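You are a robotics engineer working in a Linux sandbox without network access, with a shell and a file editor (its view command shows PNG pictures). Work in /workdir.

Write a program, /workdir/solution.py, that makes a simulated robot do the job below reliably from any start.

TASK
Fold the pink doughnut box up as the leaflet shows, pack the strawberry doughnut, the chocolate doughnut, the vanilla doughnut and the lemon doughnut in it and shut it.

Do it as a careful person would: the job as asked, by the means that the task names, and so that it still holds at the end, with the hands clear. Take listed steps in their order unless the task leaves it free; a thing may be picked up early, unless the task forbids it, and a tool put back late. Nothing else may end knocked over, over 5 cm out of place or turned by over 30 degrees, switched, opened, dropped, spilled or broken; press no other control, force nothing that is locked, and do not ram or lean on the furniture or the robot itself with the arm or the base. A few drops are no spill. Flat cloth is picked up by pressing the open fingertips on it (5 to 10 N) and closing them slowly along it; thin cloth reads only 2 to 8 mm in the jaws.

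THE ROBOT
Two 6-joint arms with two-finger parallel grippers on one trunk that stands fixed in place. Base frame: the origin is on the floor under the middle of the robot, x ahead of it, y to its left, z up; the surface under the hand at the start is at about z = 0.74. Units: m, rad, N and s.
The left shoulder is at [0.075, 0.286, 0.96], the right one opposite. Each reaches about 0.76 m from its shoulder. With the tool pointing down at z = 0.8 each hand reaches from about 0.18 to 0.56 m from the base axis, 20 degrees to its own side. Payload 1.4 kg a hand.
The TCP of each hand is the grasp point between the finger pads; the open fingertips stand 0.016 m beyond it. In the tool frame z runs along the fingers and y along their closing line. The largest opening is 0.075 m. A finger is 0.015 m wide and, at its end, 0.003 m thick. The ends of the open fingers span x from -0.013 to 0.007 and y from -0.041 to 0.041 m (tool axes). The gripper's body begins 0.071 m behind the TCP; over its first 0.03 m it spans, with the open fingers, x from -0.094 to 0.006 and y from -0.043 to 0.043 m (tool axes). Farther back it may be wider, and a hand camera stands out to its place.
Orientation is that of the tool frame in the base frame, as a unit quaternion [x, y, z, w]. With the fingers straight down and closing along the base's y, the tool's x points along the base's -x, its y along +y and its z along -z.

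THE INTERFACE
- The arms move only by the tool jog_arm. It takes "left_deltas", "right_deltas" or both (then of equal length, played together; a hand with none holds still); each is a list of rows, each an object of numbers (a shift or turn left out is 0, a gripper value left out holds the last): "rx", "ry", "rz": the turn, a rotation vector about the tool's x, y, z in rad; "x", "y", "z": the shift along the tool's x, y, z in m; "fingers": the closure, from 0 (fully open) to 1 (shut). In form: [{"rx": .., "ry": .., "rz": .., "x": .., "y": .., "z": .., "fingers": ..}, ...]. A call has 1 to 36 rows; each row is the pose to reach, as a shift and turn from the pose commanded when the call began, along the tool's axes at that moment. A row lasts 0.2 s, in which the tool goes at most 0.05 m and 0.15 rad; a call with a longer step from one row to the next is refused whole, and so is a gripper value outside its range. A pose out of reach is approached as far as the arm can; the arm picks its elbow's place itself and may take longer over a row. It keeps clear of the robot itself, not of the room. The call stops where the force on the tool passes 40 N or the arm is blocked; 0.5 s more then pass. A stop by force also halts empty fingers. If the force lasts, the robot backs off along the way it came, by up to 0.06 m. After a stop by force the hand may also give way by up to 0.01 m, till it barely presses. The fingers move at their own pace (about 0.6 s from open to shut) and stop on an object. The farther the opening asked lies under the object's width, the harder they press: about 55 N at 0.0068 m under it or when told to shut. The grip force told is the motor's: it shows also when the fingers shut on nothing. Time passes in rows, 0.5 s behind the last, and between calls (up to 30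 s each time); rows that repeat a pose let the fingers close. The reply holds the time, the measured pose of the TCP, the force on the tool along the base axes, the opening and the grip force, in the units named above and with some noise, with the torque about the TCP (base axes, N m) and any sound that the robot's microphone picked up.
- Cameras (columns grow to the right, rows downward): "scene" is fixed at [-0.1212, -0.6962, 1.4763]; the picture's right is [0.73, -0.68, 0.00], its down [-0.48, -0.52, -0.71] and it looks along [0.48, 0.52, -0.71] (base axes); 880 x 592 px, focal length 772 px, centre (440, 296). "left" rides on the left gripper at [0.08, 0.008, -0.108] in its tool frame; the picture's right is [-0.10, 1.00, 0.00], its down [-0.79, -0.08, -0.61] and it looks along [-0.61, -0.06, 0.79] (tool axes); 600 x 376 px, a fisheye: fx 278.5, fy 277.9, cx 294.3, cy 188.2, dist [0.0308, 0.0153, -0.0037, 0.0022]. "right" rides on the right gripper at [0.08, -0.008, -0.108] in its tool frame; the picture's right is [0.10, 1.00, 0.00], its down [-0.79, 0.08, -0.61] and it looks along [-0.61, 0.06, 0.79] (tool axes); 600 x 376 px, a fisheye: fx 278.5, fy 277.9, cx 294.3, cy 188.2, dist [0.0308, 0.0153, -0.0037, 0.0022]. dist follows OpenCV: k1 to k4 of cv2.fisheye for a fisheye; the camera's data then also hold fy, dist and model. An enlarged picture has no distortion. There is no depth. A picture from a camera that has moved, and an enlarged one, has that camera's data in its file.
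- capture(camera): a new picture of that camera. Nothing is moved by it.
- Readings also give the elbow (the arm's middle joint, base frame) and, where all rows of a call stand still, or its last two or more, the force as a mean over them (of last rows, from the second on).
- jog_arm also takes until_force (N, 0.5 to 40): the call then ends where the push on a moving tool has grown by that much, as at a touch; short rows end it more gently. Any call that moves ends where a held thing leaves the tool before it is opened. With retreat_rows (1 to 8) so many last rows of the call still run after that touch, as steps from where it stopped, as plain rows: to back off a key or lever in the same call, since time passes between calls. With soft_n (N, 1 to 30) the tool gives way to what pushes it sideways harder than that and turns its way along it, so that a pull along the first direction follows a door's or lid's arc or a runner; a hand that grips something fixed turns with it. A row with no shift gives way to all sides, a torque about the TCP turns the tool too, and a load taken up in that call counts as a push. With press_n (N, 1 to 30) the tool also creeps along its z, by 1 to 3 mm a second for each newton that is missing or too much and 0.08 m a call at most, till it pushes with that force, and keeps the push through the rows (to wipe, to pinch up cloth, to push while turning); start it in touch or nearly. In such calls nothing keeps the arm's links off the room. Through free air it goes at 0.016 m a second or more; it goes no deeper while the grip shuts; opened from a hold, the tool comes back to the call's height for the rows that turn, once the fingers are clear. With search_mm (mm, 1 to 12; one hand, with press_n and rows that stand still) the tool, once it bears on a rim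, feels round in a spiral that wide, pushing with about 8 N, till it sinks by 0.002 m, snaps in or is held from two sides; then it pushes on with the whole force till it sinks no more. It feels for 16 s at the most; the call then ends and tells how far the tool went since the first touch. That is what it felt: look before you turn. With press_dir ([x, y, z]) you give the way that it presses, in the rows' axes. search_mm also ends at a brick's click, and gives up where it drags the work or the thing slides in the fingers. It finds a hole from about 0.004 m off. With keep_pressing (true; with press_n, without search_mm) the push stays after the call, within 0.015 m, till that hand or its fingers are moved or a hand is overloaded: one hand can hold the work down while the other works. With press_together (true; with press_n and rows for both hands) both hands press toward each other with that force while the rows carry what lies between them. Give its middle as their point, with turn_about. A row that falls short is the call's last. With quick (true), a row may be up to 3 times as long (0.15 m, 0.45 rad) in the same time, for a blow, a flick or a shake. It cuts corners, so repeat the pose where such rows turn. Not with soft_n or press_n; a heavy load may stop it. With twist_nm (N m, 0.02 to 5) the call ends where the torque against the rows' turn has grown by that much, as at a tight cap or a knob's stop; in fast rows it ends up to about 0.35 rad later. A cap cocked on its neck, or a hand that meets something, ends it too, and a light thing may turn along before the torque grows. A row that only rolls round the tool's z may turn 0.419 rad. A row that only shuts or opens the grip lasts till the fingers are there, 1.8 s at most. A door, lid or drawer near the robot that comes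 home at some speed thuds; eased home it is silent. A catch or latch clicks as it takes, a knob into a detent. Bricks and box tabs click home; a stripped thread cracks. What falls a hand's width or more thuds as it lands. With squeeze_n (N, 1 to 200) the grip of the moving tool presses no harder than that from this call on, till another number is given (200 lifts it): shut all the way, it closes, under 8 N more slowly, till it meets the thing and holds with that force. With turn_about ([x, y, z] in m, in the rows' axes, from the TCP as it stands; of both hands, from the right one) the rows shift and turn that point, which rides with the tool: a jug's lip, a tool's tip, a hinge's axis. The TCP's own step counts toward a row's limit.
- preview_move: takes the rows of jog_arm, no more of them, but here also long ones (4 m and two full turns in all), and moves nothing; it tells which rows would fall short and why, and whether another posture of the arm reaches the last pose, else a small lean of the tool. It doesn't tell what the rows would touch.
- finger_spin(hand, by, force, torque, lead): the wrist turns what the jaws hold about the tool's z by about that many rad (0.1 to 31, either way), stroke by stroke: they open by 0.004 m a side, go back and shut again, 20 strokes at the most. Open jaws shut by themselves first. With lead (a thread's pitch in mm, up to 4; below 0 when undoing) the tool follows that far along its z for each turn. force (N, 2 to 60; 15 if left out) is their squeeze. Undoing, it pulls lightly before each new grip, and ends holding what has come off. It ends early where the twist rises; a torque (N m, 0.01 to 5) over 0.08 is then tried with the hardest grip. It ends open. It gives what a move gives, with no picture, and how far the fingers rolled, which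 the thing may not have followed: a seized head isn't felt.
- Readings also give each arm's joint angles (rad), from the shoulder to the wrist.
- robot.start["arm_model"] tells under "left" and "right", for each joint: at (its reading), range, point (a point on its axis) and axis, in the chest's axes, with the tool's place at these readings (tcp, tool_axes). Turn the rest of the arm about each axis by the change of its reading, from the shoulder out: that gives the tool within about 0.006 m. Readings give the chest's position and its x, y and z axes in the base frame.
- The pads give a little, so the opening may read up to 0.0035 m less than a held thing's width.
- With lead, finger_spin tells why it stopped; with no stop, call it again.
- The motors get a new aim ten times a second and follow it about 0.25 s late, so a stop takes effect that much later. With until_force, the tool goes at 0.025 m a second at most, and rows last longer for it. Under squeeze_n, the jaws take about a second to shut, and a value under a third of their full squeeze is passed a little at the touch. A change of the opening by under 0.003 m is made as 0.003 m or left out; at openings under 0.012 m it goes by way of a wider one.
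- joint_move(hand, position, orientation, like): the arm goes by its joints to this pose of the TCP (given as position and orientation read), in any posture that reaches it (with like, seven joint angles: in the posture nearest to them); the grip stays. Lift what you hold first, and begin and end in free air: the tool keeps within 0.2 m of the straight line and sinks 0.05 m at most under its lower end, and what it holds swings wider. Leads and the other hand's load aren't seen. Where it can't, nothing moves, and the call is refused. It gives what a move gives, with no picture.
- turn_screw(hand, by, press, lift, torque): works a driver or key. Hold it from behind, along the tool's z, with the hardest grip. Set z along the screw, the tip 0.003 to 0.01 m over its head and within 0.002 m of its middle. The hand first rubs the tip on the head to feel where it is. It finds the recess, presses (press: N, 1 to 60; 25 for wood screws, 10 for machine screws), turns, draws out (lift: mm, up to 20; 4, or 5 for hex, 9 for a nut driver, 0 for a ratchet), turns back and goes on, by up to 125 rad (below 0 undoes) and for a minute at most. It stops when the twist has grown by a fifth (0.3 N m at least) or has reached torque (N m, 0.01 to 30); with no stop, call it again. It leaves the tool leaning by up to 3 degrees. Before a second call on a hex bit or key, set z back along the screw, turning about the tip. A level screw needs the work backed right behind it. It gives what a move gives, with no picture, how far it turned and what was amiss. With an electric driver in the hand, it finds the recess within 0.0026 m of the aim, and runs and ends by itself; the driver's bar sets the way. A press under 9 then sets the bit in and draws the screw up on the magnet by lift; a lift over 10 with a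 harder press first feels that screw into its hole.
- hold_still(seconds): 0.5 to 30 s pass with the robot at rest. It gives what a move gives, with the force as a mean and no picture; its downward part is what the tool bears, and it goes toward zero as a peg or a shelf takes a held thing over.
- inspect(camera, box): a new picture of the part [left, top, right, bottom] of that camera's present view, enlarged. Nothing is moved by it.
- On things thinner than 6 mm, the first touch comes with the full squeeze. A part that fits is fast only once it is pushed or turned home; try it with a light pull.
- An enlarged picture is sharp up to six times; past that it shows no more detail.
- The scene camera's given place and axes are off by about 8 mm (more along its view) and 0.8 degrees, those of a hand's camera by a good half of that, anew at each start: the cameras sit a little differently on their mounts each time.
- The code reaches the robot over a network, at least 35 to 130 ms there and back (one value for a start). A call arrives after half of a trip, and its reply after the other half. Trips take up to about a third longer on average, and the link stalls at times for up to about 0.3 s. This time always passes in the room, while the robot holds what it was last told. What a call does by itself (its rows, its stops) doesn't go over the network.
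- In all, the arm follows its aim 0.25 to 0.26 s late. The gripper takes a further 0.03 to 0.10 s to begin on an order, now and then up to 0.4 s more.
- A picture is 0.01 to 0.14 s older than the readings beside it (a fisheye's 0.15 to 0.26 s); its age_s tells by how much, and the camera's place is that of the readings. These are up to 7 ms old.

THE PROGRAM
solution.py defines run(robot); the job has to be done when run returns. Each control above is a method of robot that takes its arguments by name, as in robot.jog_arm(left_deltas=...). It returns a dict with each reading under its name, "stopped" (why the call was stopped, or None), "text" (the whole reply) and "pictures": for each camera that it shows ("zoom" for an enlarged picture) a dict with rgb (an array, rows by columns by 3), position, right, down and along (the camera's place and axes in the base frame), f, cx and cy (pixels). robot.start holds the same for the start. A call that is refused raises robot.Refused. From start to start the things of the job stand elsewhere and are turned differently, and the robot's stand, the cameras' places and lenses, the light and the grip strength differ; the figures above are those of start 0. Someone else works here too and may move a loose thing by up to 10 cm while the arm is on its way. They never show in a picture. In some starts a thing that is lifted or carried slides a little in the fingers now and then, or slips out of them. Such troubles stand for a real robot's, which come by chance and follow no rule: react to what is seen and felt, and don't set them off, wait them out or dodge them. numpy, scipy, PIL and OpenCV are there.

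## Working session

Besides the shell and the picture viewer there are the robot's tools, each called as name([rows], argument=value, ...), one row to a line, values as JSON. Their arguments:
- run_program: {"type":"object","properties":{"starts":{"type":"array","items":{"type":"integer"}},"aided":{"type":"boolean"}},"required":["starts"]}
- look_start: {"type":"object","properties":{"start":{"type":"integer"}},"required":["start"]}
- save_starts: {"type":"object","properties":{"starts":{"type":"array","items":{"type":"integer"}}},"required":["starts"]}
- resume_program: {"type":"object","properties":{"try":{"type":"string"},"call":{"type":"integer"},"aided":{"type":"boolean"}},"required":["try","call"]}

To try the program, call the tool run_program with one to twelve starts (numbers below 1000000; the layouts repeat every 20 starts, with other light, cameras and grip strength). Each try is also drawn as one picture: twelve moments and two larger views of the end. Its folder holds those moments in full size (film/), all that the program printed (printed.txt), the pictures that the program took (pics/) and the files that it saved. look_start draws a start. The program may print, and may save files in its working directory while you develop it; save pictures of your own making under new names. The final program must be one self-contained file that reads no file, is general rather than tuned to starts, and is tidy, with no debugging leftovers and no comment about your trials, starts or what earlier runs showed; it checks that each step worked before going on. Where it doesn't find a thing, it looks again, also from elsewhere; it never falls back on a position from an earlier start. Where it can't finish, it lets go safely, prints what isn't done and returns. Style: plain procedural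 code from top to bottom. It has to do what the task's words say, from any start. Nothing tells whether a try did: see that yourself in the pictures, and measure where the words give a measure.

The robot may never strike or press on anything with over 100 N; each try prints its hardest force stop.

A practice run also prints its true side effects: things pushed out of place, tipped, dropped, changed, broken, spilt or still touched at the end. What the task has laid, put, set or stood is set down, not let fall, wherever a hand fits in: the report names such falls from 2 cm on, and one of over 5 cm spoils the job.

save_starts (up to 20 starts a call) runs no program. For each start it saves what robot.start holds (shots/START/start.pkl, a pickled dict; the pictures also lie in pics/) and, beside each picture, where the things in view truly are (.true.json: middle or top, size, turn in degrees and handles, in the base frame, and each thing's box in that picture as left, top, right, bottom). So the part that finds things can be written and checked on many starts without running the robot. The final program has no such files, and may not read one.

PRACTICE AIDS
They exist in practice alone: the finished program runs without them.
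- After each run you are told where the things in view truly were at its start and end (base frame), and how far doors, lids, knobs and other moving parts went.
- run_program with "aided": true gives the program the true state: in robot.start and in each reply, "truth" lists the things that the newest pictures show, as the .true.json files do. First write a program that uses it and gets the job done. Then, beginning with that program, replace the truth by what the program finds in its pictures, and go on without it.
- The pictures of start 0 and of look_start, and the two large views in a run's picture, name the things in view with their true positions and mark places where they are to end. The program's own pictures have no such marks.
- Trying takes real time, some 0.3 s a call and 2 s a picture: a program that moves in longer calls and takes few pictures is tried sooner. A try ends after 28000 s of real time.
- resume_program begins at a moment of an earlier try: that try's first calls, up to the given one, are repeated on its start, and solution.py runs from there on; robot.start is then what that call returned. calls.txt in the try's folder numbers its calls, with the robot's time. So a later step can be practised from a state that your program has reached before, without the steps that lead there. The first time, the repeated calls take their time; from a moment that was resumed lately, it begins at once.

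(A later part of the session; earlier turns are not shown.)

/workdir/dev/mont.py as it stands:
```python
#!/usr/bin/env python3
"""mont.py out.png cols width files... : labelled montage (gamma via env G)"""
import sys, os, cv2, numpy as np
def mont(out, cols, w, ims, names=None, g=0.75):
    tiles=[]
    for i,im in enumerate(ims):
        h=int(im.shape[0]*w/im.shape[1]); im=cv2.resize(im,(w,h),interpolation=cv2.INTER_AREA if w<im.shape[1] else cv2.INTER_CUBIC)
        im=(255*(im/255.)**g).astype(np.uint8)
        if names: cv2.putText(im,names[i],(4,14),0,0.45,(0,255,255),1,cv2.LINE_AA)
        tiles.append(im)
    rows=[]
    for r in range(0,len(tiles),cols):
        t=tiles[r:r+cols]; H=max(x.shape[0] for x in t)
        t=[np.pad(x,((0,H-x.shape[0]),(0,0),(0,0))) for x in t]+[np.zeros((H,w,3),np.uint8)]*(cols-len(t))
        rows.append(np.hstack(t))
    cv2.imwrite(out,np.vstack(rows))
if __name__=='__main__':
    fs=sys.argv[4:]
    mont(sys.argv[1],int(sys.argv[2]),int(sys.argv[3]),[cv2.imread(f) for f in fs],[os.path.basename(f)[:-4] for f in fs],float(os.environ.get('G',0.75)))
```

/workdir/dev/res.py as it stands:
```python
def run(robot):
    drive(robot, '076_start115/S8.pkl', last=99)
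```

```bash
cd /workdir/runs/087_start100; tail -36 calls.txt | tr '\n' ';' | sed 's/ s jog_arm//g'; echo; python ../../dev/mont.py /tmp/m.png 2 700 $(ls pics/*.png | tail -1) film/09* film/10* film/11*; sed -n 20,36p ../087_start116/calls.txt | tr '\n' ';' | sed 's/ s jog_arm//g'; grep -h -A7 "up? front" ../07[0-9]*/printed.txt ../080*/printed.txt | grep -v CLEAR | cut -c1-130 | head -90
```

```text
210 422.8;211 424.0;212 424.8;213 425.7;214 426.5;215 427.2;216 428.0;217 429.4;218 430.8;219 431.9;220 433.6;221 435.4;222 437.1;223 438.8;224 438.9 s capture;225 442.6;226 443.4;227 444.2;228 445.0;229 445.8;230 446.6;231 447.3;232 448.1;233 448.9;234 449.7;235 450.4;236 452.5;237 453.7;238 454.5;239 455.5;240 456.9;241 457.7 s joint_move;242 461.7;243 463.5;244 464.3 s joint_move;245 468.1;
20 41.5 s capture;21 43.6;22 45.0;23 46.3;24 48.2;25 50.8;26 55.4 s hold_still;27 57.3;28 59.9;29 60.1 s capture;30 62.1;31 63.6;32 64.8;33 66.5;34 68.5;35 69.4 s joint_move;36 71.1;437 up? front top inner near 0.98 front 91/90 inner 120/121 top 47/36 [ 361.1 -183.2] -0.7 ([0.362, -0.186], 0.0)
drawn [80.9  5.5] [100.1   5.8] 3.0 [90, 42, 123] [-1.  3.] 0.0 1
76 8 [81.3  4.1] [105.4   4.5] 0.0 [90, 42, 123] [-3.  5.] 0.0 0
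78 4 [80.9  4.8] [101.7   5.1] 0.0 [90, 42, 123] [-3.  6.] 0.0 0
83 4 [83.5  4.1] [101.2   4.2] 15.1 [90, 43, 124] [-3.  6.] 0.0 0
86 4 [88.   3.3] [100.7   3.3] 3.4 [90, 54, 120] [-3.  4.] 0.0 0
465 press near 0.98 top 45/54 [ 345.7 -115.2] -0.3 ([0.347, -0.116], 0.0)
--
425 up? front top inner near 0.93 front 91/90 inner 120/123 top 45/34 [ 369.6 -183.7] 0.6 ([0.372, -0.187], 0.0)
drawn [82.1  2.6] [101.2   2.8] 3.1 [90, 43, 122] [-1.  3.] 0.0 0
76 8 [80.   2.5] [104.4   2.7] 1.0 [90, 38, 120] [-1.  6.] 0.0 0
78 4 [82.9  2.1] [104.3   2.3] 0.0 [90, 42, 123] [-1.  5.] 0.0 0
83 4 [84.6  2. ] [101.6   2.1] 14.5 [90, 44, 123] [-1.  5.] 0.0 0
86 4 [90.   2.6] [102.    2.7] 4.7 [90, 54, 121] [-1.  4.] 1.0 0
452 press near 0.98 top 44/55 [ 346.4 -115.6] 0.5 ([0.349, -0.116], 0.0)
--
428 up? front top inner near 0.99 front 91/90 inner 120/123 top 50/37 [ 364.3 -313.1] -0.3 ([0.363, -0.317], 0.0)
drawn [81.6  8.1] [100.3   8.4] 2.4 [90, 44, 122] [-6.  -0.8] 0.0 2
76 8 [79.9  3.8] [103.7   4. ] 0.8 [90, 38, 120] [-8.   3.2] 0.0 0
78 4 [79.8  4.7] [102.6   4.9] 9.7 [90, 37, 122] [-8.   3.2] 0.0 0
83 4 [86.4  4.2] [102.4   4.4] 0.1 [90, 51, 122] [-8.   0.2] 0.0 0
86 4 [87.7  3.6] [100.3   3.7] 2.3 [90, 53, 121] [-8.   0.2] 0.0 0
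457 press near 1.00 top 51/54 [ 343.7 -202. ] -0.3 ([0.342, -0.205], 0.0)
--
433 up? front top inner near 0.81 front 2/-0 top -4/0 inner 26/26 [ 370.9 -184.8] -1.2 ([0.371, -0.191], -1.0)
440 up? front top inner near 0.81 front 3/-0 top -0/0 inner 20/26 [ 371.2 -183. ] -1.2 ([0.371, -0.189], -1.0)
446 hover near 0.96 inner 22/26 top 4/0 [ 370.1 -182.9] -1.3 ([0.371, -0.189], -1.0)
458 front near 0.90 front 0/0 [ 369.5 -181. ] -1.3 ([0.372, -0.189], -1.0)
[194   4] [0 0] [0 0] [ 0.  0. 26.] r 40 gap 17 [90, 90, 80, 84]
[181   6] [-1  2] [0 0] [ 0.  0. 26.] r 28 gap 10 [90, 90, 80, 84]
[180   5] [ 1 -3] [0 0] [ 0.  0. 26.] r 27 gap 10 [90, 90, 80, 84]
[177  10] [ 1 -3] [0 0] [ 0.  0. 26.] r 27 gap 4 [90, 90, 80, 84]
[175  18] [ 2 -4] [0 0] [ 3.  1. 27.] r 27 gap 1 [90, 90, 80, 84]
--
496 up? front top inner near 0.90 front 42/41 top -1/6 inner 40/32 [ 371.5 -184.6] -1.4 ([0.372, -0.191], -1.0)
503 up? front top inner near 0.90 front 27/28 top -4/1 inner 39/28 [ 369.5 -195.4] -1.5 ([0.37, -0.202], -1.0)
513 front near 0.91 inner 38/28 top -14/1 front 30/27 [ 367.5 -194.6] -1.3 ([0.37, -0.202], -1.0)
[196   5] [2 1] [0 0] [27.  1. 28.] r 10 gap 55 [90, 90, 80, 84]
[182   7] [0 3] [-1 -1] [27.  1. 28.] r 4 gap 42 [90, 90, 80, 84]
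[180   8] [ 1 -1] [-1 -1] [27.  1. 28.] r 3 gap 39 [90, 90, 80, 84]
[176   8] [ 0 -5] [-1 -1] [27.  1. 28.] r 2 gap 36 [90, 90, 80, 84]
[173  20] [ 0 -2] [-1  0] [27.  1. 28.] r 9 gap 27 [90, 90, 80, 84]
[170  26] [ 1 -4] [0 0] [27.  1. 28.] r 13 gap 21 [90, 90, 80, 84]
--
552 up? front top inner near 0.91 front 91/90 inner 120/123 top 44/34 [ 368.4 -188. ] -1.0 ([0.369, -0.194], -1.0)
drawn [83.2  0.9] [103.3   1.2] 3.0 [90, 42, 122] [-3. 11.] 1.0 0
76 8 [78.6  1.3] [102.9   1.5] 0.1 [90, 37, 121] [-4. 13.] 1.0 0
78 4 [81.9  1. ] [103.9   1.3] 0.2 [90, 43, 123] [-4. 11.] 1.0 0
83 4 [85.6  0.6] [101.6   0.6] 1.8 [90, 50, 121] [-4. 11.] 1.0 0
86 4 [89.6  0.5] [100.6   0.6] 9.0 [90, 55, 122] [-4.  9.] 1.0 0
577 press wide 0.98 top 46/56 [ 344.6 -106.5] 0.2 ([0.346, -0.111], 1.0)
--
462 up? front top inner near 0.93 front 91/90 inner 120/122 top 42/34 [ 362.6 -239.6] -1.5 ([0.361, -0.236], -2.0)
drawn [82.7  3.5] [103.    3.9] 3.0 [90, 41, 123] [-3.  9.] -1.0 0
76 8 [79.1  4.3] [103.2   4.6] 0.1 [90, 40, 122] [-3.  9.] -1.0 0
78 4 [78.3  4.1] [99.5  4.2] 0.1 [90, 40, 122] [-3. 10.] -1.0 0
83 4 [84.7  3.6] [100.4   3.7] 0.0 [90, 49, 122] [-2.  8.] 0.0 0
86 4 [88.1  3.7] [99.4  3.8] 7.0 [90, 55, 121] [-2.  8.] 0.0 0
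489 press near 0.99 top 44/56 [ 348.8 -128.3] 0.3 ([0.348, -0.123], 0.0)
[59.6 90.  55. ] [1.2, 1.4, 25.1] 496  [90.5, 68.8, 108.7] [-0.8  5.3] 0
--
492 up? front top inner near 0.94 front 91/90 inner 120/122 top 46/36 [ 366.5 -190.6] -1.1 ([0.37, -0.199], -1.0)
drawn [82.1  2.3] [102.1   2.6] 2.8 [90, 42, 122] [ 2. -2.] 1.0 0
76 8 [81.   2.7] [105.2   3.1] 0.9 [90, 38, 121] [2. 1.] 1.0 0
78 4 [82.   2.6] [104.4   2.9] 7.3 [90, 36, 124] [2. 1.] 1.0 0
83 4 [86.9  2.5] [102.7   2.7] 1.0 [90, 49, 121] [ 1. -1.] 1.0 0
86 4 [87.9  2.4] [100.3   2.4] 2.6 [90, 54, 120] [ 1. -3.] 1.0 0
518 press near 0.98 top 42/54 [ 347.7 -115.1] 0.7 ([0.351, -0.123], 1.0)
```

View /tmp/m.png

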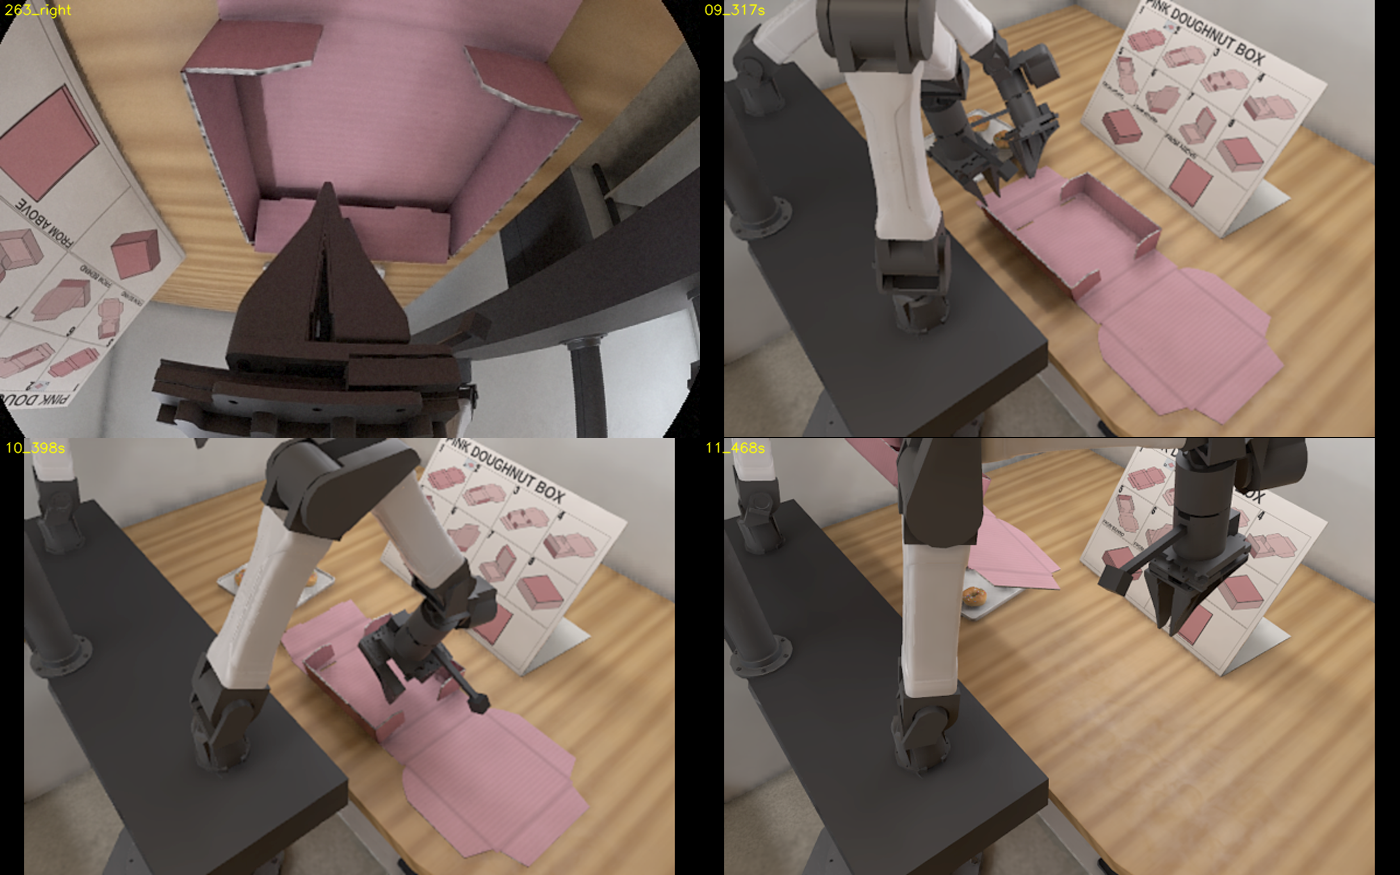

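```bash
cd /workdir && ls src && cat src/h_front.py
```

```text
a_kin.py
b_box.py
c_model.py
d_see.py
d_sweets.py
e_move.py
e_start.py
f_fold.py
g_ears.py
h_front.py
i_lid.py
j_pack.py
k_shut.py
y_run.py


# ---------------------------------------------------------------- the front wall

# The left hand's way over the front wall: its inner fingertip's y and z and its opening in mm, and its lean in degrees.
SWEEP = np.array([(206, 4, 0, 40), (182, 4, 0, 40), (176, 13, 0, 40), (169, 30, 0, 40), (160, 46, 0, 40),
                  (148, 59, 0, 40), (133, 67, 10, 40), (117, 72, 22, 40), (101, 76, 35, 40), (85, 76, 47, 40),
                  (74, 72, 55, 40), (66, 65, 56, 40), (62, 55, 53, 32)], float)
# And on down, astride the wall, with the downward push in N.
CATCH = np.array([(63, 43, 46, 24, 6), (65, 31, 39, 17, 9), (68, 21, 34, 12, 12), (75, 15, 26, 10, 12)], float)
DESCENT = np.array([(76, 8, 24, 0, 13), (78, 4, 22, 0, 15), (83, 4, 16, 0, 11), (86, 4, 12.5, 0, 8)], float)


def front_pose(S, y, z, width, lean):
    """The left hand across the front wall (in mm): it leans outward or, to leave room, toward the near side."""
    T = tool_pose((0.004, y / 1000, z / 1000), leaning(lean, (0, 1)), (-1, 0, 0), (0, 0, 0))
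    corner = np.array([0.005, -np.sign(T[1, 1]) * width / 2000, TIP])
    return box_frame(S) @ T @ frame(turn((0, -1, 0), np.radians(30 * (1 - lean / 40)))) @ frame(p=-corner)


def halved(stations):
    """The stations after the first, with one more between each two."""
    steps = np.arange(0.5, len(stations) - 0.9, 0.5)
    return np.column_stack([np.interp(steps, range(len(stations)), column) for column in stations.T])


def push_down_astride(S, stations):
    for *station, down in stations:
        moved = follow(S, "left", [front_pose(S, *station)] * 2, station[2] / 1000, [-down * UP] * 2)
        ftrace(S, '%d %d' % tuple(station[:2]))  #dev
        if not moved or S["width"]["left"] > station[2] / 1000 + 0.008:
            return False
    return True


def sweep_front(S):
    """Lift the front wall by its lip, curl its inner wall over the ears, and end astride both."""
    if not travel(S, "left", front_pose(S, 206, 35, 0, 40), 0.0):
        return False
    box_may_have_moved(S, 0.002)
    look(S, "left")
    compare(S, 'front')  #dev
    stations = halved(SWEEP)
    return (glide(S, "left", front_pose(S, *SWEEP[0]))
            and lead(S, "left", [front_pose(S, *station) for station in stations], stations[:, 2] / 1000,
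                     lift=0, astray=0.022)
            and push_down_astride(S, CATCH))


def front_is_up(S):
    """Look whether the front wall stands in the left hand's jaws, or how else it lies."""
    picture, guesses = take(S, "right"), []
    box_may_have_moved(S, 0.004)
    for front, top, inner in ((2, 0, 20), (20, 5, 30), (45, 20, 50), (90.5, 30, 120)):
        for name, degrees, doubt in (("front", front, 1 if front > 90 else 12), ("top", top, 12), ("inner", inner, 8),
                                     ("near side", 84, 3), ("far side", 84, 3)):
            expect_crease(S, name, degrees, doubt)
        guesses.append((S["x"].copy(), S["P"].copy()))
    best_fit(S, "right", picture, guesses)
    compare(S, 'up? front top inner')  #dev
    return degrees_of(S, "front") > 75


def raise_front(S):
    """Sweep the front wall up, while the right hand holds the floor down, till it is seen to stand."""
    def over_floor(x, z):
        return box_frame(S) @ tool_pose((x, -0.05, z), leaning(25, (0, -1)), (0, -1, 0))

    for _ in range(4):
        if not ((degrees_of(S, "front") > 12 or raise_edge(S, "inner", 17, 36))
                and hold_down(S, "right", over_floor(0, CARD), 0.07, 22)):
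            return False
        swept = sweep_front(S)
        if not swept:
            withdraw(S, "left", OPEN, 0.08)
        withdraw(S, "right")
        travel(S, "right", over_floor(0.03, 0.08), 0.0, height=0.07)
        if swept and front_is_up(S):
            return True
        withdraw(S, "left", OPEN)
        park(S, "left", 0.14)
        front_is_up(S)
    return False


def draw_box(S, goal):
    """Slide the box by its front wall to this place and turn, and go down astride that wall."""
    start, poses = S["x"][BOX_AT:BOX_AT + 3].copy(), []
    height = 1000 * (tip_of(true_tool(S, "left"))[2] - TABLE)
    for share in np.r_[np.linspace(0, 1, 9), 1]:
        S["x"][BOX_AT:BOX_AT + 3] = start + share * (goal - start)
        poses.append(front_pose(S, 78, height, 20, 10 * (1 - share)))
    S["push"]["left"] = -3 * UP
    lead(S, "left", poses, 0.02, most=8)
    ftrace(S, 'drawn')  #dev
    return push_down_astride(S, DESCENT) and tip_of(true_tool(S, "left"))[2] < TABLE + 0.015


def press_tabs(S):
    """Press on the front wall's top with the right hand, the left one setting the inner wall, till both tabs click."""
    def pose(y, z):
        return box_frame(S) @ tool_pose((0.062, y, z), leaning(24, (1, -1)), (-0.5, -1, 0), (-0.003, 0, TIP))

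    S["clicks"] = 0
    expect_crease(S, "top", 50, 10)
    box_may_have_moved(S, 0.007)
    travel(S, "right", pose(0.03, 0.075), 0.0, height=0.07)
    for y in (0.093, 0.095, 0.091, 0.096, 0.093):
        glide(S, "right", pose(0.088, 0.075))
        box_may_have_moved(S, 0.002)
        if not look(S, "right"):
            continue
        compare(S, 'press')  #dev
        glide(S, "right", pose(y, 0.063))
        settle(S, "right", pose(y, 0.061))
        if follow(S, "right", [pose(y, 0.052)] * 8, pushes=-np.outer((3, 6, 10, 15, 20, 24, 27, 27), UP)):
            print(tip(S, 'right'), S['reply']['right_wrist_force'], end=' '); angles(S)  #dev
            for width in (0.006, 0.0125, 0.006, 0.016):
                if S["clicks"] < 2:
                    play(S, {"left": [S["aim"]["left"]] * 4}, {"left": width})
                    angles(S, width)  #dev
            if S["clicks"] >= 2:
                play(S, {"left": [S["aim"]["left"]] * 20}, {"left": 0.02})
                angles(S, 'pressed on')  #dev
        withdraw(S, "right", distance=0.025)
        expect_crease(S, "top", 75, 8)
        expect_crease(S, "inner", 103, 8)
        if S["clicks"] >= 2:
            break
    travel(S, "right", pose(-0.14, 0.1), height=0.07)
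    return S["clicks"] >= 2


def fold_front(S):
    """Raise the front wall, roll its top and inner wall in, and lock their tabs; the left hand stays on that wall."""
    goal = np.array([0.35, min(-0.12, S["tray"][:, 1].min() - 0.135), 0.0])
    if not (raise_front(S) and draw_box(S, goal) and press_tabs(S)):
        return False
    for name, degrees, doubt in (("front", 90.3, 0.2), ("top", 78, 2), ("inner", 102, 2),
                                 ("near side", 89, 0.5), ("far side", 89, 0.5)):
        expect_crease(S, name, degrees, doubt)
    return True
```

```bash
cd /workdir && cat src/y_run.py && cat dev/final.sh && wc -l src/*.py solution.py
```

```text
# ---------------------------------------------------------------- the job

STEPS = (("find the blank and the tray", get_ready),
         ("fold the sides up", fold_sides),
         ("fold the ears in", fold_ears),
         ("fold and lock the front wall", fold_front),
         ("fold the back wall up", fold_back),
         ("fold the lid's wings and flap in", fold_lid_parts),
         ("stand the box ready", ready_for_packing),
         ("pack the doughnuts", pack_doughnuts),
         ("shut the lid", shut_lid))


def clear_hands(S):
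    """Let go of whatever is held, and take both hands up and aside."""
    for hand in HANDS[::-1]:
        withdraw(S, hand, min(S["width"][hand] + 0.016, OPEN))
        park(S, hand, max(lid_top(S), 0.12))


def run(robot):
    S = new_state(robot)
    for k, (words, step) in enumerate(STEPS):
        try:
            done = step(S)
        except robot.Refused as refusal:
            print("Refused:", refusal)
            done = False
        if not done:
            print("Not done:", "; ".join(words for words, _ in STEPS[k:]))
            break
    clear_hands(S)
#!/bin/sh
cd /workdir; cat src/[a-y]_*.py | grep -v '#dev$' > solution.py; python3 -c "import solution"; wc -l solution.py
   165 src/a_kin.py
    53 src/b_box.py
   164 src/c_model.py
   310 src/d_see.py
    76 src/d_sweets.py
   257 src/e_move.py
    78 src/e_start.py
   224 src/f_fold.py
    83 src/g_ears.py
   142 src/h_front.py
   260 src/i_lid.py
   195 src/j_pack.py
   139 src/k_shut.py
    34 src/y_run.py
  2130 solution.py
  4310 total
```

```bash
cd /workdir && cat src/e_move.py
```

```text
# ---------------------------------------------------------------- moving

OPEN, PINCH = 0.075, 0.001


def tool_pose(point, fingers, front, spot=(0.0, 0.0, TIP)):
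    """The tool frame with this spot of it at the point, its z along `fingers` and its x toward `front`."""
    z = unit(fingers)
    y = unit(np.cross(z, front))
    R = np.column_stack([np.cross(y, z), y, z])
    return frame(R, np.asarray(point) - R @ spot)


def body_gap(S, hand, T):
    """How much more room than it needs a hand at this frame has to its upper arm, its arm's foot and the stand."""
    aimed, joints, _ = arm_chain(hand, readings_for(S, hand, T)[0])
    points = apply(aimed, [(0.08, 0, -0.108), *product((-0.094, 0.006), (-0.043, 0.043), (-0.071, -0.1))])
    camera = np.arange(len(points)) == 0
    return np.min([distance_to_link(points, joints[1], joints[2]) - 0.092,
                   distance_to_link(points, joints[0] - 0.1 * UP, joints[0]) - 0.092 - 0.023 * camera,
                   np.linalg.norm(np.maximum(points[:, ::2] - STAND_CORNER, 0), axis=1) - 0.03 - 0.02 * camera])


def at_ease(S, hand, T):
    """Whether the arm reaches a frame with room to spare."""
    return readings_for(S, hand, T)[1] > 0.06 and body_gap(S, hand, T) > 0


def friction(load):
    """How far the aim has to lead each joint to move it."""
    return np.array([4, 5, 5, 12, 13, 10]) / 1000 + np.array([0, 1.8, 2.6, 2, 0, 0]) * np.abs(load) / 1000


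def aims_for(S, hand, poses, pushes=None):
    """The joint aims that lead the soft arm along these true frames, with these pushes."""
    bias, scale = S["drag"][hand]
    way, before, aims = S["way"][hand], true_joints(S, hand), []
    for k, T in enumerate(poses):
        q = links_for(S, hand, T)
        way = np.clip(way + (q - before) / 0.003, -1, 1)
        before = q
        S["push"][hand] = np.zeros(3) if pushes is None else pushes[k]
        torques = push_torques(hand, q, S["push"][hand])
        load = weight_torques(hand, q) - torques
        aims.append(q - joint_errors(arm_errors(S, hand), load, 0.01 * way) + bias
                    + 0.9 * way * scale * friction(load) + torques / STIFFNESS)
    S["way"][hand] = way
    return aims


def fits_a_row(hand, a, b):
    v = untwist(inverse(forward(hand, a)) @ forward(hand, b))
    return np.linalg.norm(v[:3]) < 0.044 and np.linalg.norm(v[3:]) < 0.14


def short_steps(S, aims):
    """The rows of joint aims, with more between them where a step is too long: (number of the row, aims)."""
    steps, last = [], {hand: S["aim"][hand] for hand in aims}
    for k in range(max(len(rows) for rows in aims.values())):
        goal = {hand: np.clip(rows[min(k, len(rows) - 1)], JOINT_LOW, JOINT_HIGH) for hand, rows in aims.items()}
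        for parts in range(1, 100):
            lines = {hand: np.linspace(last[hand], goal[hand], parts + 1) for hand in aims}
            if all(fits_a_row(hand, a, b) for hand, line in lines.items() for a, b in zip(line, line[1:])):
                break
        steps += [(k, {hand: lines[hand][i + 1] for hand in aims}) for i in range(parts)]
        last = goal
    return steps


def jog(S, steps, widths, **options):
    """One call of jog_arm with these steps."""
    deltas = {}
    for hand in steps[0][1]:
        back = inverse(forward(hand, S["aim"][hand]))
        rows = deltas[hand + "_deltas"] = []
        for k, goal in steps:
            delta = untwist(back @ forward(hand, goal[hand]))
            rows.append(dict(zip(("x", "y", "z", "rx", "ry", "rz"), delta.tolist())))
            if hand in widths:
                S["aimed width"][hand] = widths[hand][min(k, len(widths[hand]) - 1)]
                rows[-1]["fingers"] = float(np.clip(1 - S["aimed width"][hand] / OPEN, 0, 1))
        S["aim"][hand] = steps[-1][1][hand]
    reply = S["robot"].jog_arm(**deltas, **options)
    note_readings(S, reply)
    S["clicks"] += str(reply.get("heard")).count("click")
    return reply


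def play(S, aims, widths=None, **options):
    """Send joint aims and openings row by row; goes on after a grip on card lost its touch, but after no other stop."""
    widths = {hand: np.ravel(values) for hand, values in (widths or {}).items()}
    steps = short_steps(S, aims)
    while steps:
        reply = jog(S, steps[:36], widths, **options)
        short = re.search(r".*out of reach.*", reply["text"])
        if not (reply["stopped"] or short):
            steps = steps[36:]
            continue
        wanted, lost = dict(S["aim"]), HANDS if reply["stopped"] else list(steps[0][1])
        S["astray"].update(lost)
        S["aim"].update({hand: S["q"][hand].copy() for hand in lost})
        slip = re.search(r"row (\d+).*left the tool", str(reply["stopped"]))
        if not slip or S["carrying"]:
            print("Move cut short at %.0f s:" % reply["time"], reply["stopped"] or short[0])
            for hand in lost:
                S["way"][hand], S["push"][hand] = np.zeros(6), np.zeros(3)
            return False
        steps = steps[min(int(slip[1]), len(steps)) - 1:]
        rest = short_steps(S, {hand: [goal.get(hand, wanted[hand]) for _, goal in steps] for hand in HANDS})
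        steps = [(steps[k][0], goal) for k, goal in rest]
    return True


def wait(S, seconds):
    note_readings(S, S["robot"].hold_still(seconds=seconds))


def between(A, B, count):
    """Frames from A, left out, to B; the fingertip goes straight."""
    spin = untwist(inverse(A) @ B)[3:]
    a, b = tip_of(A), tip_of(B)
    poses = []
    for share in np.arange(1, count + 1) / count:
        R = A[:3, :3] @ cv2.Rodrigues(spin * share)[0]
        poses.append(frame(R, a + share * (b - a) - TIP * R[:, 2]))
    return poses


def follow(S, hand, poses, width=None, pushes=None, rest=1, **options):
    aims = aims_for(S, hand, poses, pushes)
    return play(S, {hand: aims + aims[-1:] * rest}, None if width is None else {hand: width}, **options)


def lead(S, hand, poses, widths, most=16, lift=16, astray=np.inf):
    """Go from frame to frame against unknown forces: after each, the push grows by what the soft arm gave way.
    The push stays under `most`, and upward under `lift`; the move is given up once the hand is so far astray."""
    push = S["push"][hand][:3]
    for T, width in zip(poses, np.broadcast_to(widths, len(poses))):
        if not follow(S, hand, [T], width, [push], rest=0):
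            return False
        miss = tip_of(T) - tip_of(true_tool(S, hand))
        if lift == 0: strace(S, T, push)  #dev
        if np.linalg.norm(miss) > astray:
            return False
        J = np.array([push_torques(hand, S["q"][hand], e) for e in np.eye(3)])
        push = push + 0.6 * np.linalg.solve(J / STIFFNESS @ J.T + 0.0007 * np.eye(3), miss)
        push = np.minimum(push * min(1.0, most / (np.linalg.norm(push) + 1e-9)), (most, most, lift))
    return True


def glide(S, hand, T, width=None, speed=0.08, rest=2):
    """Go straight to a true frame."""
    now = true_tool(S, hand)
    v = untwist(inverse(now) @ T)
    count = int(max(np.linalg.norm(v[:3]) / (0.2 * speed), np.linalg.norm(v[3:]) / 0.1)) + 1
    return follow(S, hand, between(now, T, count), width, rest=rest)


def arc(hand, A, B):
    """Frames from A, left out, to B, on the way that the joints take evenly."""
    a, b = joints_for(hand, A), joints_for(hand, B)
    v = untwist(inverse(A) @ B)
    count = int(max(np.linalg.norm(v[:3]) / 0.035, np.linalg.norm(v[3:]) / 0.12, np.abs(b - a).max() / 0.12)) + 1
    return [forward(hand, a + (b - a) * (k + 1) / count) for k in range(count)]


def raised(T, height):
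    """The frame lifted till its fingertips are this high over the table."""
    return shifted(T, max(0.0, TABLE + height - tip_of(T)[2]) * UP)


def way_across(S, hand, A, B, height):
    """Frames from A, left out, to B, at least so high; where the hand would brush the robot it swings farther out."""
    ways = []
    for x in (0.0, 0.31, 0.35, 0.39):
        stations = [A] + [shifted(T, (x - tip_of(T)[0], 0, 0)) for T in (A, B) if tip_of(T)[0] < x] + [B]
        poses = [raised(F, height) for a, b in zip(stations, stations[1:]) for F in arc(hand, a, b)]
        ways.append((min(body_gap(S, hand, F) for F in poses), poses))
        if ways[-1][0] > min(0.0, body_gap(S, hand, A), body_gap(S, hand, B)) - 0.003:
            break
    return max(ways, key=lambda way: way[0])[1]


def travel(S, hand, T, width=None, height=0.09):
    """Go up to this height, across, and down to a true frame; tells whether the hand got there."""
    for _ in range(2):
        if hand in S["astray"]:
            withdraw(S, hand)
        now = true_tool(S, hand)
        up, over = raised(now, height), raised(T, height)
        rise, fall = (int(np.linalg.norm(B[:3, 3] - A[:3, 3]) / 0.025 + 0.9) for A, B in ((now, up), (over, T)))
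        poses = between(now, up, rise) + way_across(S, hand, up, over, height) + between(over, T, fall + 1)
        widths = width if width is None or not rise else [S["aimed width"][hand]] * rise + [width]
        if follow(S, hand, poses, widths, rest=2) and np.linalg.norm(tip_of(true_tool(S, hand)) - tip_of(T)) < 0.02:
            learn_friction(S, hand)
            return True
        print('travel missed by', 1000 * (tip_of(true_tool(S, hand)) - tip_of(T)), S['reply']['text'][:200])  #dev
        S["astray"].add(hand)
    return False


def learn_friction(S, hand):
    """Fit the friction to how far the joints lag behind their aims after a free move."""
    q, way = S["q"][hand], S["way"][hand]
    bias, scale = S["drag"][hand]
    size = friction(weight_torques(hand, q))
    miss = (S["aim"][hand] - q - bias - way * scale * size) * (np.abs(way) > 0.99)
    S["drag"][hand] = np.array([bias + 0.15 * miss, np.clip(scale + 0.15 * miss * way / size, 0.4, 2.0)])


def settle(S, hand, T, within=0.0012, tries=3):
    """Correct the aim, in free air, till the fingertip is where this frame has it."""
    for _ in range(tries):
        if np.linalg.norm(tip_of(true_tool(S, hand)) - tip_of(T)) < within:
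            return True
        q, lead = S["q"][hand], S["aim"][hand] - S["q"][hand]
        miss = links_for(S, hand, T) - true_joints(S, hand)
        bias, scale = S["drag"][hand]
        way = np.sign(miss)
        needed = bias + 0.9 * way * scale * friction(weight_torques(hand, q))
        aim = q + miss + way * np.maximum(way * lead, way * needed)
        moves = np.abs(miss) > 0.0015
        S["way"][hand] = np.where(moves, way, S["way"][hand])
        play(S, {hand: [np.where(moves, aim, S["aim"][hand])] * 2})
    return False


def find_aim(S, hand):
    """After a stop, in free air: make the arm's aim a known one again."""
    reply = S["reply"]
    try:
        note_readings(S, S["robot"].joint_move(hand=hand, position=list(reply[hand + "_position"]),
                                               orientation=list(reply[hand + "_orientation"]),
                                               like=list(reply[hand + "_joint angles"])))
        S["aim"][hand] = backward(hand, tool_read(reply, hand))[0]
    except S["robot"].Refused:
        step = np.array([0.02, -0.06, -0.05, 0.04, 0.04, 0.04])
        for _ in range(2):
            home, lags = S["aim"][hand].copy(), []
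            for aim in (home + step, home):
                play(S, {hand: [aim] * 3})
                lags.append(S["q"][hand] - aim)
            S["aim"][hand] = home + np.mean(lags, axis=0) + S["drag"][hand][0]
    S["way"][hand] = np.zeros(6)
    S["astray"].discard(hand)


def withdraw(S, hand, width=None, distance=0.06):
    """Ease off, draw the fingers back along themselves, and find the aim again if a stop lost it."""
    T = true_tool(S, hand)
    back = unit(UP - T[:3, 2])
    poses = [T] + [shifted(T, share * distance * back) for share in (0.05, 0.2, 0.5, 1.0)]
    follow(S, hand, poses, width, pushes=[0.4 * S["push"][hand]] + [np.zeros(3)] * 4)
    if hand in S["astray"]:
        find_aim(S, hand)
```

```bash
cd /workdir && ls runs | tail -12; ls runs/087_start100; sed -n 222,262p runs/087_start100/calls.txt | cut -c1-420
```

```text
082_start106
082_start107
083_start105
084_start111
084_start125
084_start126
085_start125
086_start125
087_start100
087_start116
087_start118
087_start130
calls.txt
film
film.png
pics
printed.txt
solution.py
222 437.1 s jog_arm
223 438.8 s jog_arm
224 438.9 s capture
225 442.6 s jog_arm
226 443.4 s jog_arm
227 444.2 s jog_arm
228 445.0 s jog_arm
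229 445.8 s jog_arm
230 446.6 s jog_arm
231 447.3 s jog_arm
232 448.1 s jog_arm
233 448.9 s jog_arm
234 449.7 s jog_arm
235 450.4 s jog_arm
236 452.5 s jog_arm
237 453.7 s jog_arm
238 454.5 s jog_arm
239 455.5 s jog_arm
240 456.9 s jog_arm
241 457.7 s joint_move
242 461.7 s jog_arm
243 463.5 s jog_arm
244 464.3 s joint_move
245 468.1 s jog_arm
```

```bash
cd /workdir && cp solution.py final_087.py && cat runs/087_start100/printed.txt && cat dev/res.sh && cat mk.sh && cat dev/full.py && grep -n "drawn\|^ *76 8\|^ *78 4\|^ *83 4\|^ *86 4\|^ *75 15" runs/08[0-3]*/printed.txt | cut -c1-260 | head -40
```

```text
Move cut short at 454 s: stopped in row 2 (left hand): the force on the tool passed its limit at 40 N (the readings are from after the stop); the commanded pose is now the measured one
Not done: fold and lock the front wall; fold the back wall up; fold the lid's wings and flap in; stand the box ready; pack the doughnuts; shut the lid
#!/bin/sh
# res.sh RUN K [LAST]: build a program that resumes at checkpoint K of RUN; prints the call
cd /workdir; printf "def run(robot):\n    drive(robot, '$1/S$2.pkl', last=${3:-99})\n" > dev/res.py; ./mk.sh dev/res.py
python3 -c "import pickle; print('call', pickle.load(open('runs/$1/S$2.pkl','rb'))['calls'])"
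#!/bin/sh
cd /workdir; cat src/[a-y]_*.py dev/dbg.py "$@" > solution.py; python3 -c "import solution"
def run(robot):
    drive(robot)
runs/080_start110/printed.txt:104:75 15 [72.3  9.8] [97.6  5. ] 7.0 [90, 37, 120] [ 4.8 -5.8] -1.0 0
runs/080_start110/printed.txt:106:drawn [82.1  2.3] [102.1   2.6] 2.8 [90, 42, 122] [ 2. -2.] 1.0 0
runs/080_start110/printed.txt:107:76 8 [81.   2.7] [105.2   3.1] 0.9 [90, 38, 121] [2. 1.] 1.0 0
runs/080_start110/printed.txt:108:78 4 [82.   2.6] [104.4   2.9] 7.3 [90, 36, 124] [2. 1.] 1.0 0
runs/080_start110/printed.txt:109:83 4 [86.9  2.5] [102.7   2.7] 1.0 [90, 49, 121] [ 1. -1.] 1.0 0
runs/080_start110/printed.txt:110:86 4 [87.9  2.4] [100.3   2.4] 2.6 [90, 54, 120] [ 1. -3.] 1.0 0
```

```bash
cd /workdir && cat dev/dbg.py | head -150; ls runs/087_start100/film runs/087_start100/pics | tail -40
```

```text
# ---- dev helpers
import pickle
np.set_printoptions(precision=1, suppress=True, linewidth=200)
def keep(S, name='S'):
    print('ALERTS', ALERTS)
    pickle.dump({k: v for k, v in S.items() if k not in ('robot', 'reply', 'dbg', 'dbg2')}, open(name + '.pkl', 'wb'))
def truth(S, r=None):
    r = r or S['robot'].capture(camera='scene')
    d = {}
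    for t in r.get('truth', []):
        n = t['name'].replace('pink doughnut box', '').strip() or 'box'
        n = n.replace('right', 'near').replace('left', 'far').replace(' wall', '').replace('wall ', '').replace('lid ', '')
        d[n] = t
    return d
def tell(S, label='', r=None):
    d = truth(S, r)
    b = d.get('box')
    print('%.0f' % S['reply']['time'], label, {k: v['now'] for k, v in d.items() if abs(v.get('now', 0)) > 0.5},
          (b['centre'], round((b['yaw'] + 360) % 360 - 180, 1), b['tilt']) if b else '')
    return d
def snap(S, point=(0, 0, 0.03), half=0.13):
    c = S.setdefault('scene0', {k: v for k, v in S['robot'].start['pictures']['scene'].items() if k != 'rgb'}) if 'scene0' not in S else S['scene0']
    P = apply(inverse(camera_frame(c)), apply(box_frame(S), point)); u, v = project(c, P); h = c['f'] * half / P[2]
    return S['robot'].inspect(camera='scene', box=[int(max(0, u - 1.486 * h)), int(max(0, v - h)), int(min(880, u + 1.486 * h)), int(min(592, v + h))])
def tip(S, hand, spot=(0, 0, TIP)):
    return 1000 * apply(inverse(box_frame(S)) @ true_tool(S, hand), spot)
def BP(S, point, fingers, front, spot=(0.0, 0.0, TIP)):
    return box_frame(S) @ tool_pose(np.array(point) / 1000, fingers, front, spot)
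def lean(degrees, toward):
    """finger direction when the hand's top leans toward this horizontal direction"""
    a = np.radians(degrees)
    return -np.cos(a) * UP - np.sin(a) * unit(np.r_[toward, 0.0])
def init_truth(S):
    t = truth(S, S['robot'].start)['box']
    for k, (v, s) in enumerate(zip((*t['centre'][:2], np.radians((t['yaw'] + 360) % 360 - 180)), (0.01, 0.01, 0.03))):
        expect(S, BOX_AT + k, v, s)
PARK = {'left': np.array([-0.3, 0.1, 1.5, 1.4, 0, 0]), 'right': np.array([-0.3, 0.1, 1.5, 1.4, 0, 0])}
def calibrate(S):
    for h in HANDS:
        print(h, share_found(fit_box(S, h, S['robot'].start['pictures'][h], 40)))
    print('scene', share_found(fit_box(S, 'scene', S['robot'].start['pictures']['scene'], 28)))
    for h, s in (('left', 1), ('right', -1)):
        o = 'left' if h == 'right' else 'right'
        swing_arms(S, {o: PARK[o]})
        for k, (p, f, x) in enumerate((((0, 60 * s, 130), lean(20, (0, s)), (-1, 0, 0)), ((-30, 60 * s, 90), lean(30, (-1, s)), (0, s, 0)), ((20, 40 * s, 80), lean(30, (.3, s)), (.7, s, 0)), ((-60, 40 * s, 70), lean(25, (-1, s * .5)), (-1, -.2 * s, 0)))):
            q, room = backward(h, BP(S, p, f, x))
            if room < 0.05:
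                print('no reach', h, k); continue
            swing_arms(S, {h: q}, {h: 0.075 if k < 3 else 0.0}); learn_friction(S, h)
            before = tip(S, h)
            print(h, k, 'miss', before - p, '%.2f' % share_found(fit_box(S, h, take(S, h), 28)), tip(S, h) - before, fit_fingertips(S, h) if k in (1, 3) else '')
        print(arm_errors(S, h)[:12] * 1000, S['drag'][h] * [[1000], [1]])
    print(S['x'][BOX_AT:BOX_AT + 3] * 1000)
def load(robot, path):
    S = pickle.load(open('/workdir/runs/' + path, 'rb')); S['robot'] = robot; S['reply'] = robot.start
    if len(S['x']) < CREASE_AT + len(CREASES):
        at = [30] * 6 + [60] * 6; S['x'] = np.insert(S['x'], at, 0); S['P'] = np.insert(np.insert(S['P'], at, 0, 0), at, 0, 1); S['P'] += np.diag((np.diag(S['P']) == 0) * 1e-9)
    S.setdefault('push', {h: np.zeros(3) for h in HANDS}); S.setdefault('astray', set()); S.setdefault('clicks', 0); S.setdefault('wood', {}); S.setdefault('carrying', False); S.setdefault('aimed width', dict(S['width']))
    return S
def cal2(S):
    S['scene0'] = {k: v for k, v in S['robot'].start['pictures']['scene'].items() if k != 'rgb'}
    calibrate(S)
LOG = []; ALERTS = []
_note = note_readings
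def note_readings(S, reply):
    _note(S, reply)
    if 'short' in reply.get('text', ''): print('TEXT', [l[:5] + l[52:170] for l in reply['text'].split('\n') if 'short' in l]); ALERTS.append('%.0f short' % reply['time'])
    if reply.get('stopped'): ALERTS.append('%.0f %s' % (reply['time'], reply['stopped'][:70]))
    if len(S['aim']) == 2:
        LOG.append({'reply': {k: v for k, v in reply.items() if k not in ('pictures', 'text')}, **{k: {h: np.copy(S[k][h]) for h in HANDS} for k in ('aim', 'q', 'way', 'push')}, 'x': S['x'].copy()})
        pickle.dump(LOG, open('log.pkl', 'wb'))
def wrench(S, h):
    q = S['q'][h]; T, points, axes = arm_chain(h, q)
    J = np.c_[np.cross(axes, apply(T, (0, 0, TIP)) - points), axes]
    return np.linalg.solve(J, STIFFNESS * (S['aim'][h] - q))
def swing_arms(S, goals, widths=None):
    for h, q in goals.items(): travel(S, h, forward(h, q), widths and widths[h])
def trace(S, label, name=None, hand='right'):
    d = truth(S, S['reply']); b = d.get('box'); out = ['%.0f' % S['reply']['time'], label]
    if name:
        w = S['width'][hand]; T = inverse(crease_frame(S, name)) @ true_tool(S, hand)
        out += ['w %.1f' % (w * 1000), S['reply'][hand + '_gripper_force'], 1000 * apply(T, (0, 0, TIP)), S['reply'][hand + '_wrist_force'], d[name]['now'] if name in d else '?']
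    if b: out += [1000 * (np.array(b['centre'][:2]) - S['x'][BOX_AT:BOX_AT + 2]), '%.0f' % ((b['yaw'] + 360) % 360 - 180 - np.degrees(S['x'][BOX_AT + 2]))]
    print(*out)
def compare(S, label=''):
    d = truth(S, S['reply']); b = d.get('box')
    print('%.0f' % S['reply']['time'], label, S.get('share'), ' '.join('%s %.0f/%.0f' % (k, degrees_of(S, k), v['now']) for k, v in d.items() if k in CREASES and (abs(v['now'] - degrees_of(S, k)) > 2.5 or k in label)),
          S['x'][BOX_AT:BOX_AT + 2] * 1000, '%.1f' % np.degrees(S['x'][BOX_AT + 2]), (b['centre'][:2], (b['yaw'] + 360) % 360 - 180) if b else '')
def _blob():
    B = [(0.082, 0, -0.113, 0.026), (0.05, 0, -0.12, 0.014), (0.02, 0, -0.12, 0.014)]
    B += [(x, y, -0.09, 0.02) for x in (-0.075, -0.044, -0.013) for y in (-0.04, -0.013, 0.013, 0.04)]
    B += [(-0.044, 0, z, 0.036) for z in (-0.12, -0.145, -0.17, -0.195)]
    return np.array(B)
BLOB = _blob()
def spheres(hand, q, w):
    T, points, axes = arm_chain(hand, q)
    F = [(x, s * (w / 2 + r), z, r) for s in (1, -1) for z, r, xs in ((0.013, 0.002, (0.003, -0.011)), (0.0, 0.003, (0.002, -0.012, -0.024)), (-0.015, 0.005, (0, -0.018, -0.036)), (-0.035, 0.008, (-0.003, -0.027, -0.052)), (-0.055, 0.012, (-0.007, -0.037, -0.067))) for x in xs]
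    B = np.r_[BLOB, F]
    arm = [np.r_[a + t * (b - a), r] for a, b, r in zip(points[1:4], points[2:5], (0.066, 0.056, 0.042)) for t in np.linspace(0, 1, 8)]
    return np.r_[np.c_[apply(T, B[:, :3]), B[:, 3]], arm]
def clearance(qs, ws):
    A, B = (spheres(h, qs[h], ws[h]) for h in HANDS)
    D = np.linalg.norm(A[:, None, :3] - B[None, :, :3], axis=2) - A[:, None, 3] - B[None, :, 3]
    return D.min(), np.unravel_index(D.argmin(), D.shape)
_play = play
def play(S, aims, widths=None, **options):
    n = max(len(r) for r in aims.values())
    c = min(clearance({h: (aims[h][min(k, len(aims[h]) - 1)] if h in aims else S['q'][h]) + arm_errors(S, h)[:6] for h in HANDS}, S['width']) for k in range(n))
    if c[0] < 0.005: print('CLEARANCE %.0f' % (1000 * c[0]), [int(i) for i in c[1]])
    return _play(S, aims, widths, **options)
def ftrace(S, label):
    d = truth(S); b = d.get('box'); T = inverse(box_frame(S)) @ true_tool(S, 'left'); w = S['width']['left']
    tips = sorted([1000 * apply(T, (0.005, k * w / 2, TIP))[1:] for k in (1, -1)], key=lambda p: p[0])
    print(label, *tips, S['reply']['left_gripper_force'], [round(d[k]['now']) if k in d else '?' for k in ('front', 'top', 'inner')], 1000 * (np.array(b['centre'][:2]) - S['x'][BOX_AT:BOX_AT + 2]), (b['yaw'] + 360) % 360 - 180, b['tilt'])
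def load_at(robot, run):
    """state of an earlier run at the moment from which this one resumes"""
    S = load(robot, run + '/S.pkl')
    L = pickle.load(open('/workdir/runs/' + run + '/log.pkl', 'rb'))
    e = min(L, key=lambda e: abs(e['reply']['time'] - robot.start['time']))
    print('resumed at', e['reply']['time'], robot.start['time'])
    for k in ('aim', 'q', 'way', 'push'): S[k] = {h: np.copy(e[k][h]) for h in HANDS}
    S['x'] = e['x'].copy(); S['width'] = {h: e['reply'][h + '_grip_width'] for h in HANDS}; S['astray'] = set()
    return S
def noise(S):
    return [l[:200] for l in S['reply']['text'].split('\n') if not l.startswith(('left', 'right', 'chest', 'time', 'stops'))]
def set_truth(S, doubt=3):
    d = truth(S)
    for k, v in d.items():
        if k in CREASES: expect_crease(S, k, v['now'], doubt)
    b = d['box']
    for k, (v, s) in enumerate(zip((*b['centre'][:2], np.radians((b['yaw'] + 360) % 360 - 180)), (0.003, 0.003, 0.02))):
        expect(S, BOX_AT + k, v, s)
def angles(S, label='', names=('front', 'top', 'inner')):
    said = noise(S); d = truth(S); b = d.get('box')
    print('%.0f' % S['reply']['time'], label, [d[k]['now'] if k in d else '?' for k in names], 1000 * (np.array(b['centre'][:2]) - S['x'][BOX_AT:BOX_AT + 2]) if b else '', b and b['tilt'], *said)
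def sweets(S, label, hand, middle):
    r = S['reply']; d = truth(S); D = [v for k, v in d.items() if k.endswith(' doughnut')]
    v = min(D, key=lambda v: np.linalg.norm(np.array(v['centre'][:2]) - middle)) if D else None
    print('%.0f' % r['time'], label, 'w %.1f' % (1000 * S['width'][hand]), r[hand + '_gripper_force'], 'tip', 1000 * (tip_of(true_tool(S, hand)) - np.r_[middle, TABLE]), *([v['name'][:4], 1000 * (np.array(v['centre']) - np.r_[middle, TABLE]), v['tilt']] if v else []))

class Counted:
    def __init__(self, robot, n=0): self.__dict__.update(r=robot, n=n)
    def __getattr__(self, name):
        f = getattr(self.r, name)
        if name in ('start', 'Refused'): return f
        def call(**k):
            self.__dict__['n'] += 1
            return f(**k)
125_right.json
125_right.png
129_left.json
129_left.png
130_zoom.json
130_zoom.png
132_left.json
132_left.png
134_left.json
134_left.png
135_zoom.json
135_zoom.png
138_left.json
138_left.png
142_right.json
142_right.png
154_right.json
154_right.png
156_right.json
156_right.png
167_right.json
167_right.png
174_right.json
174_right.png
185_right.json
185_right.png
188_right.json
188_right.png
199_right.json
199_right.png
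205_right.json
205_right.png
215_right.json
215_right.png
224_right.json
224_right.png
229_left.json
229_left.png
263_right.json
263_right.png
```

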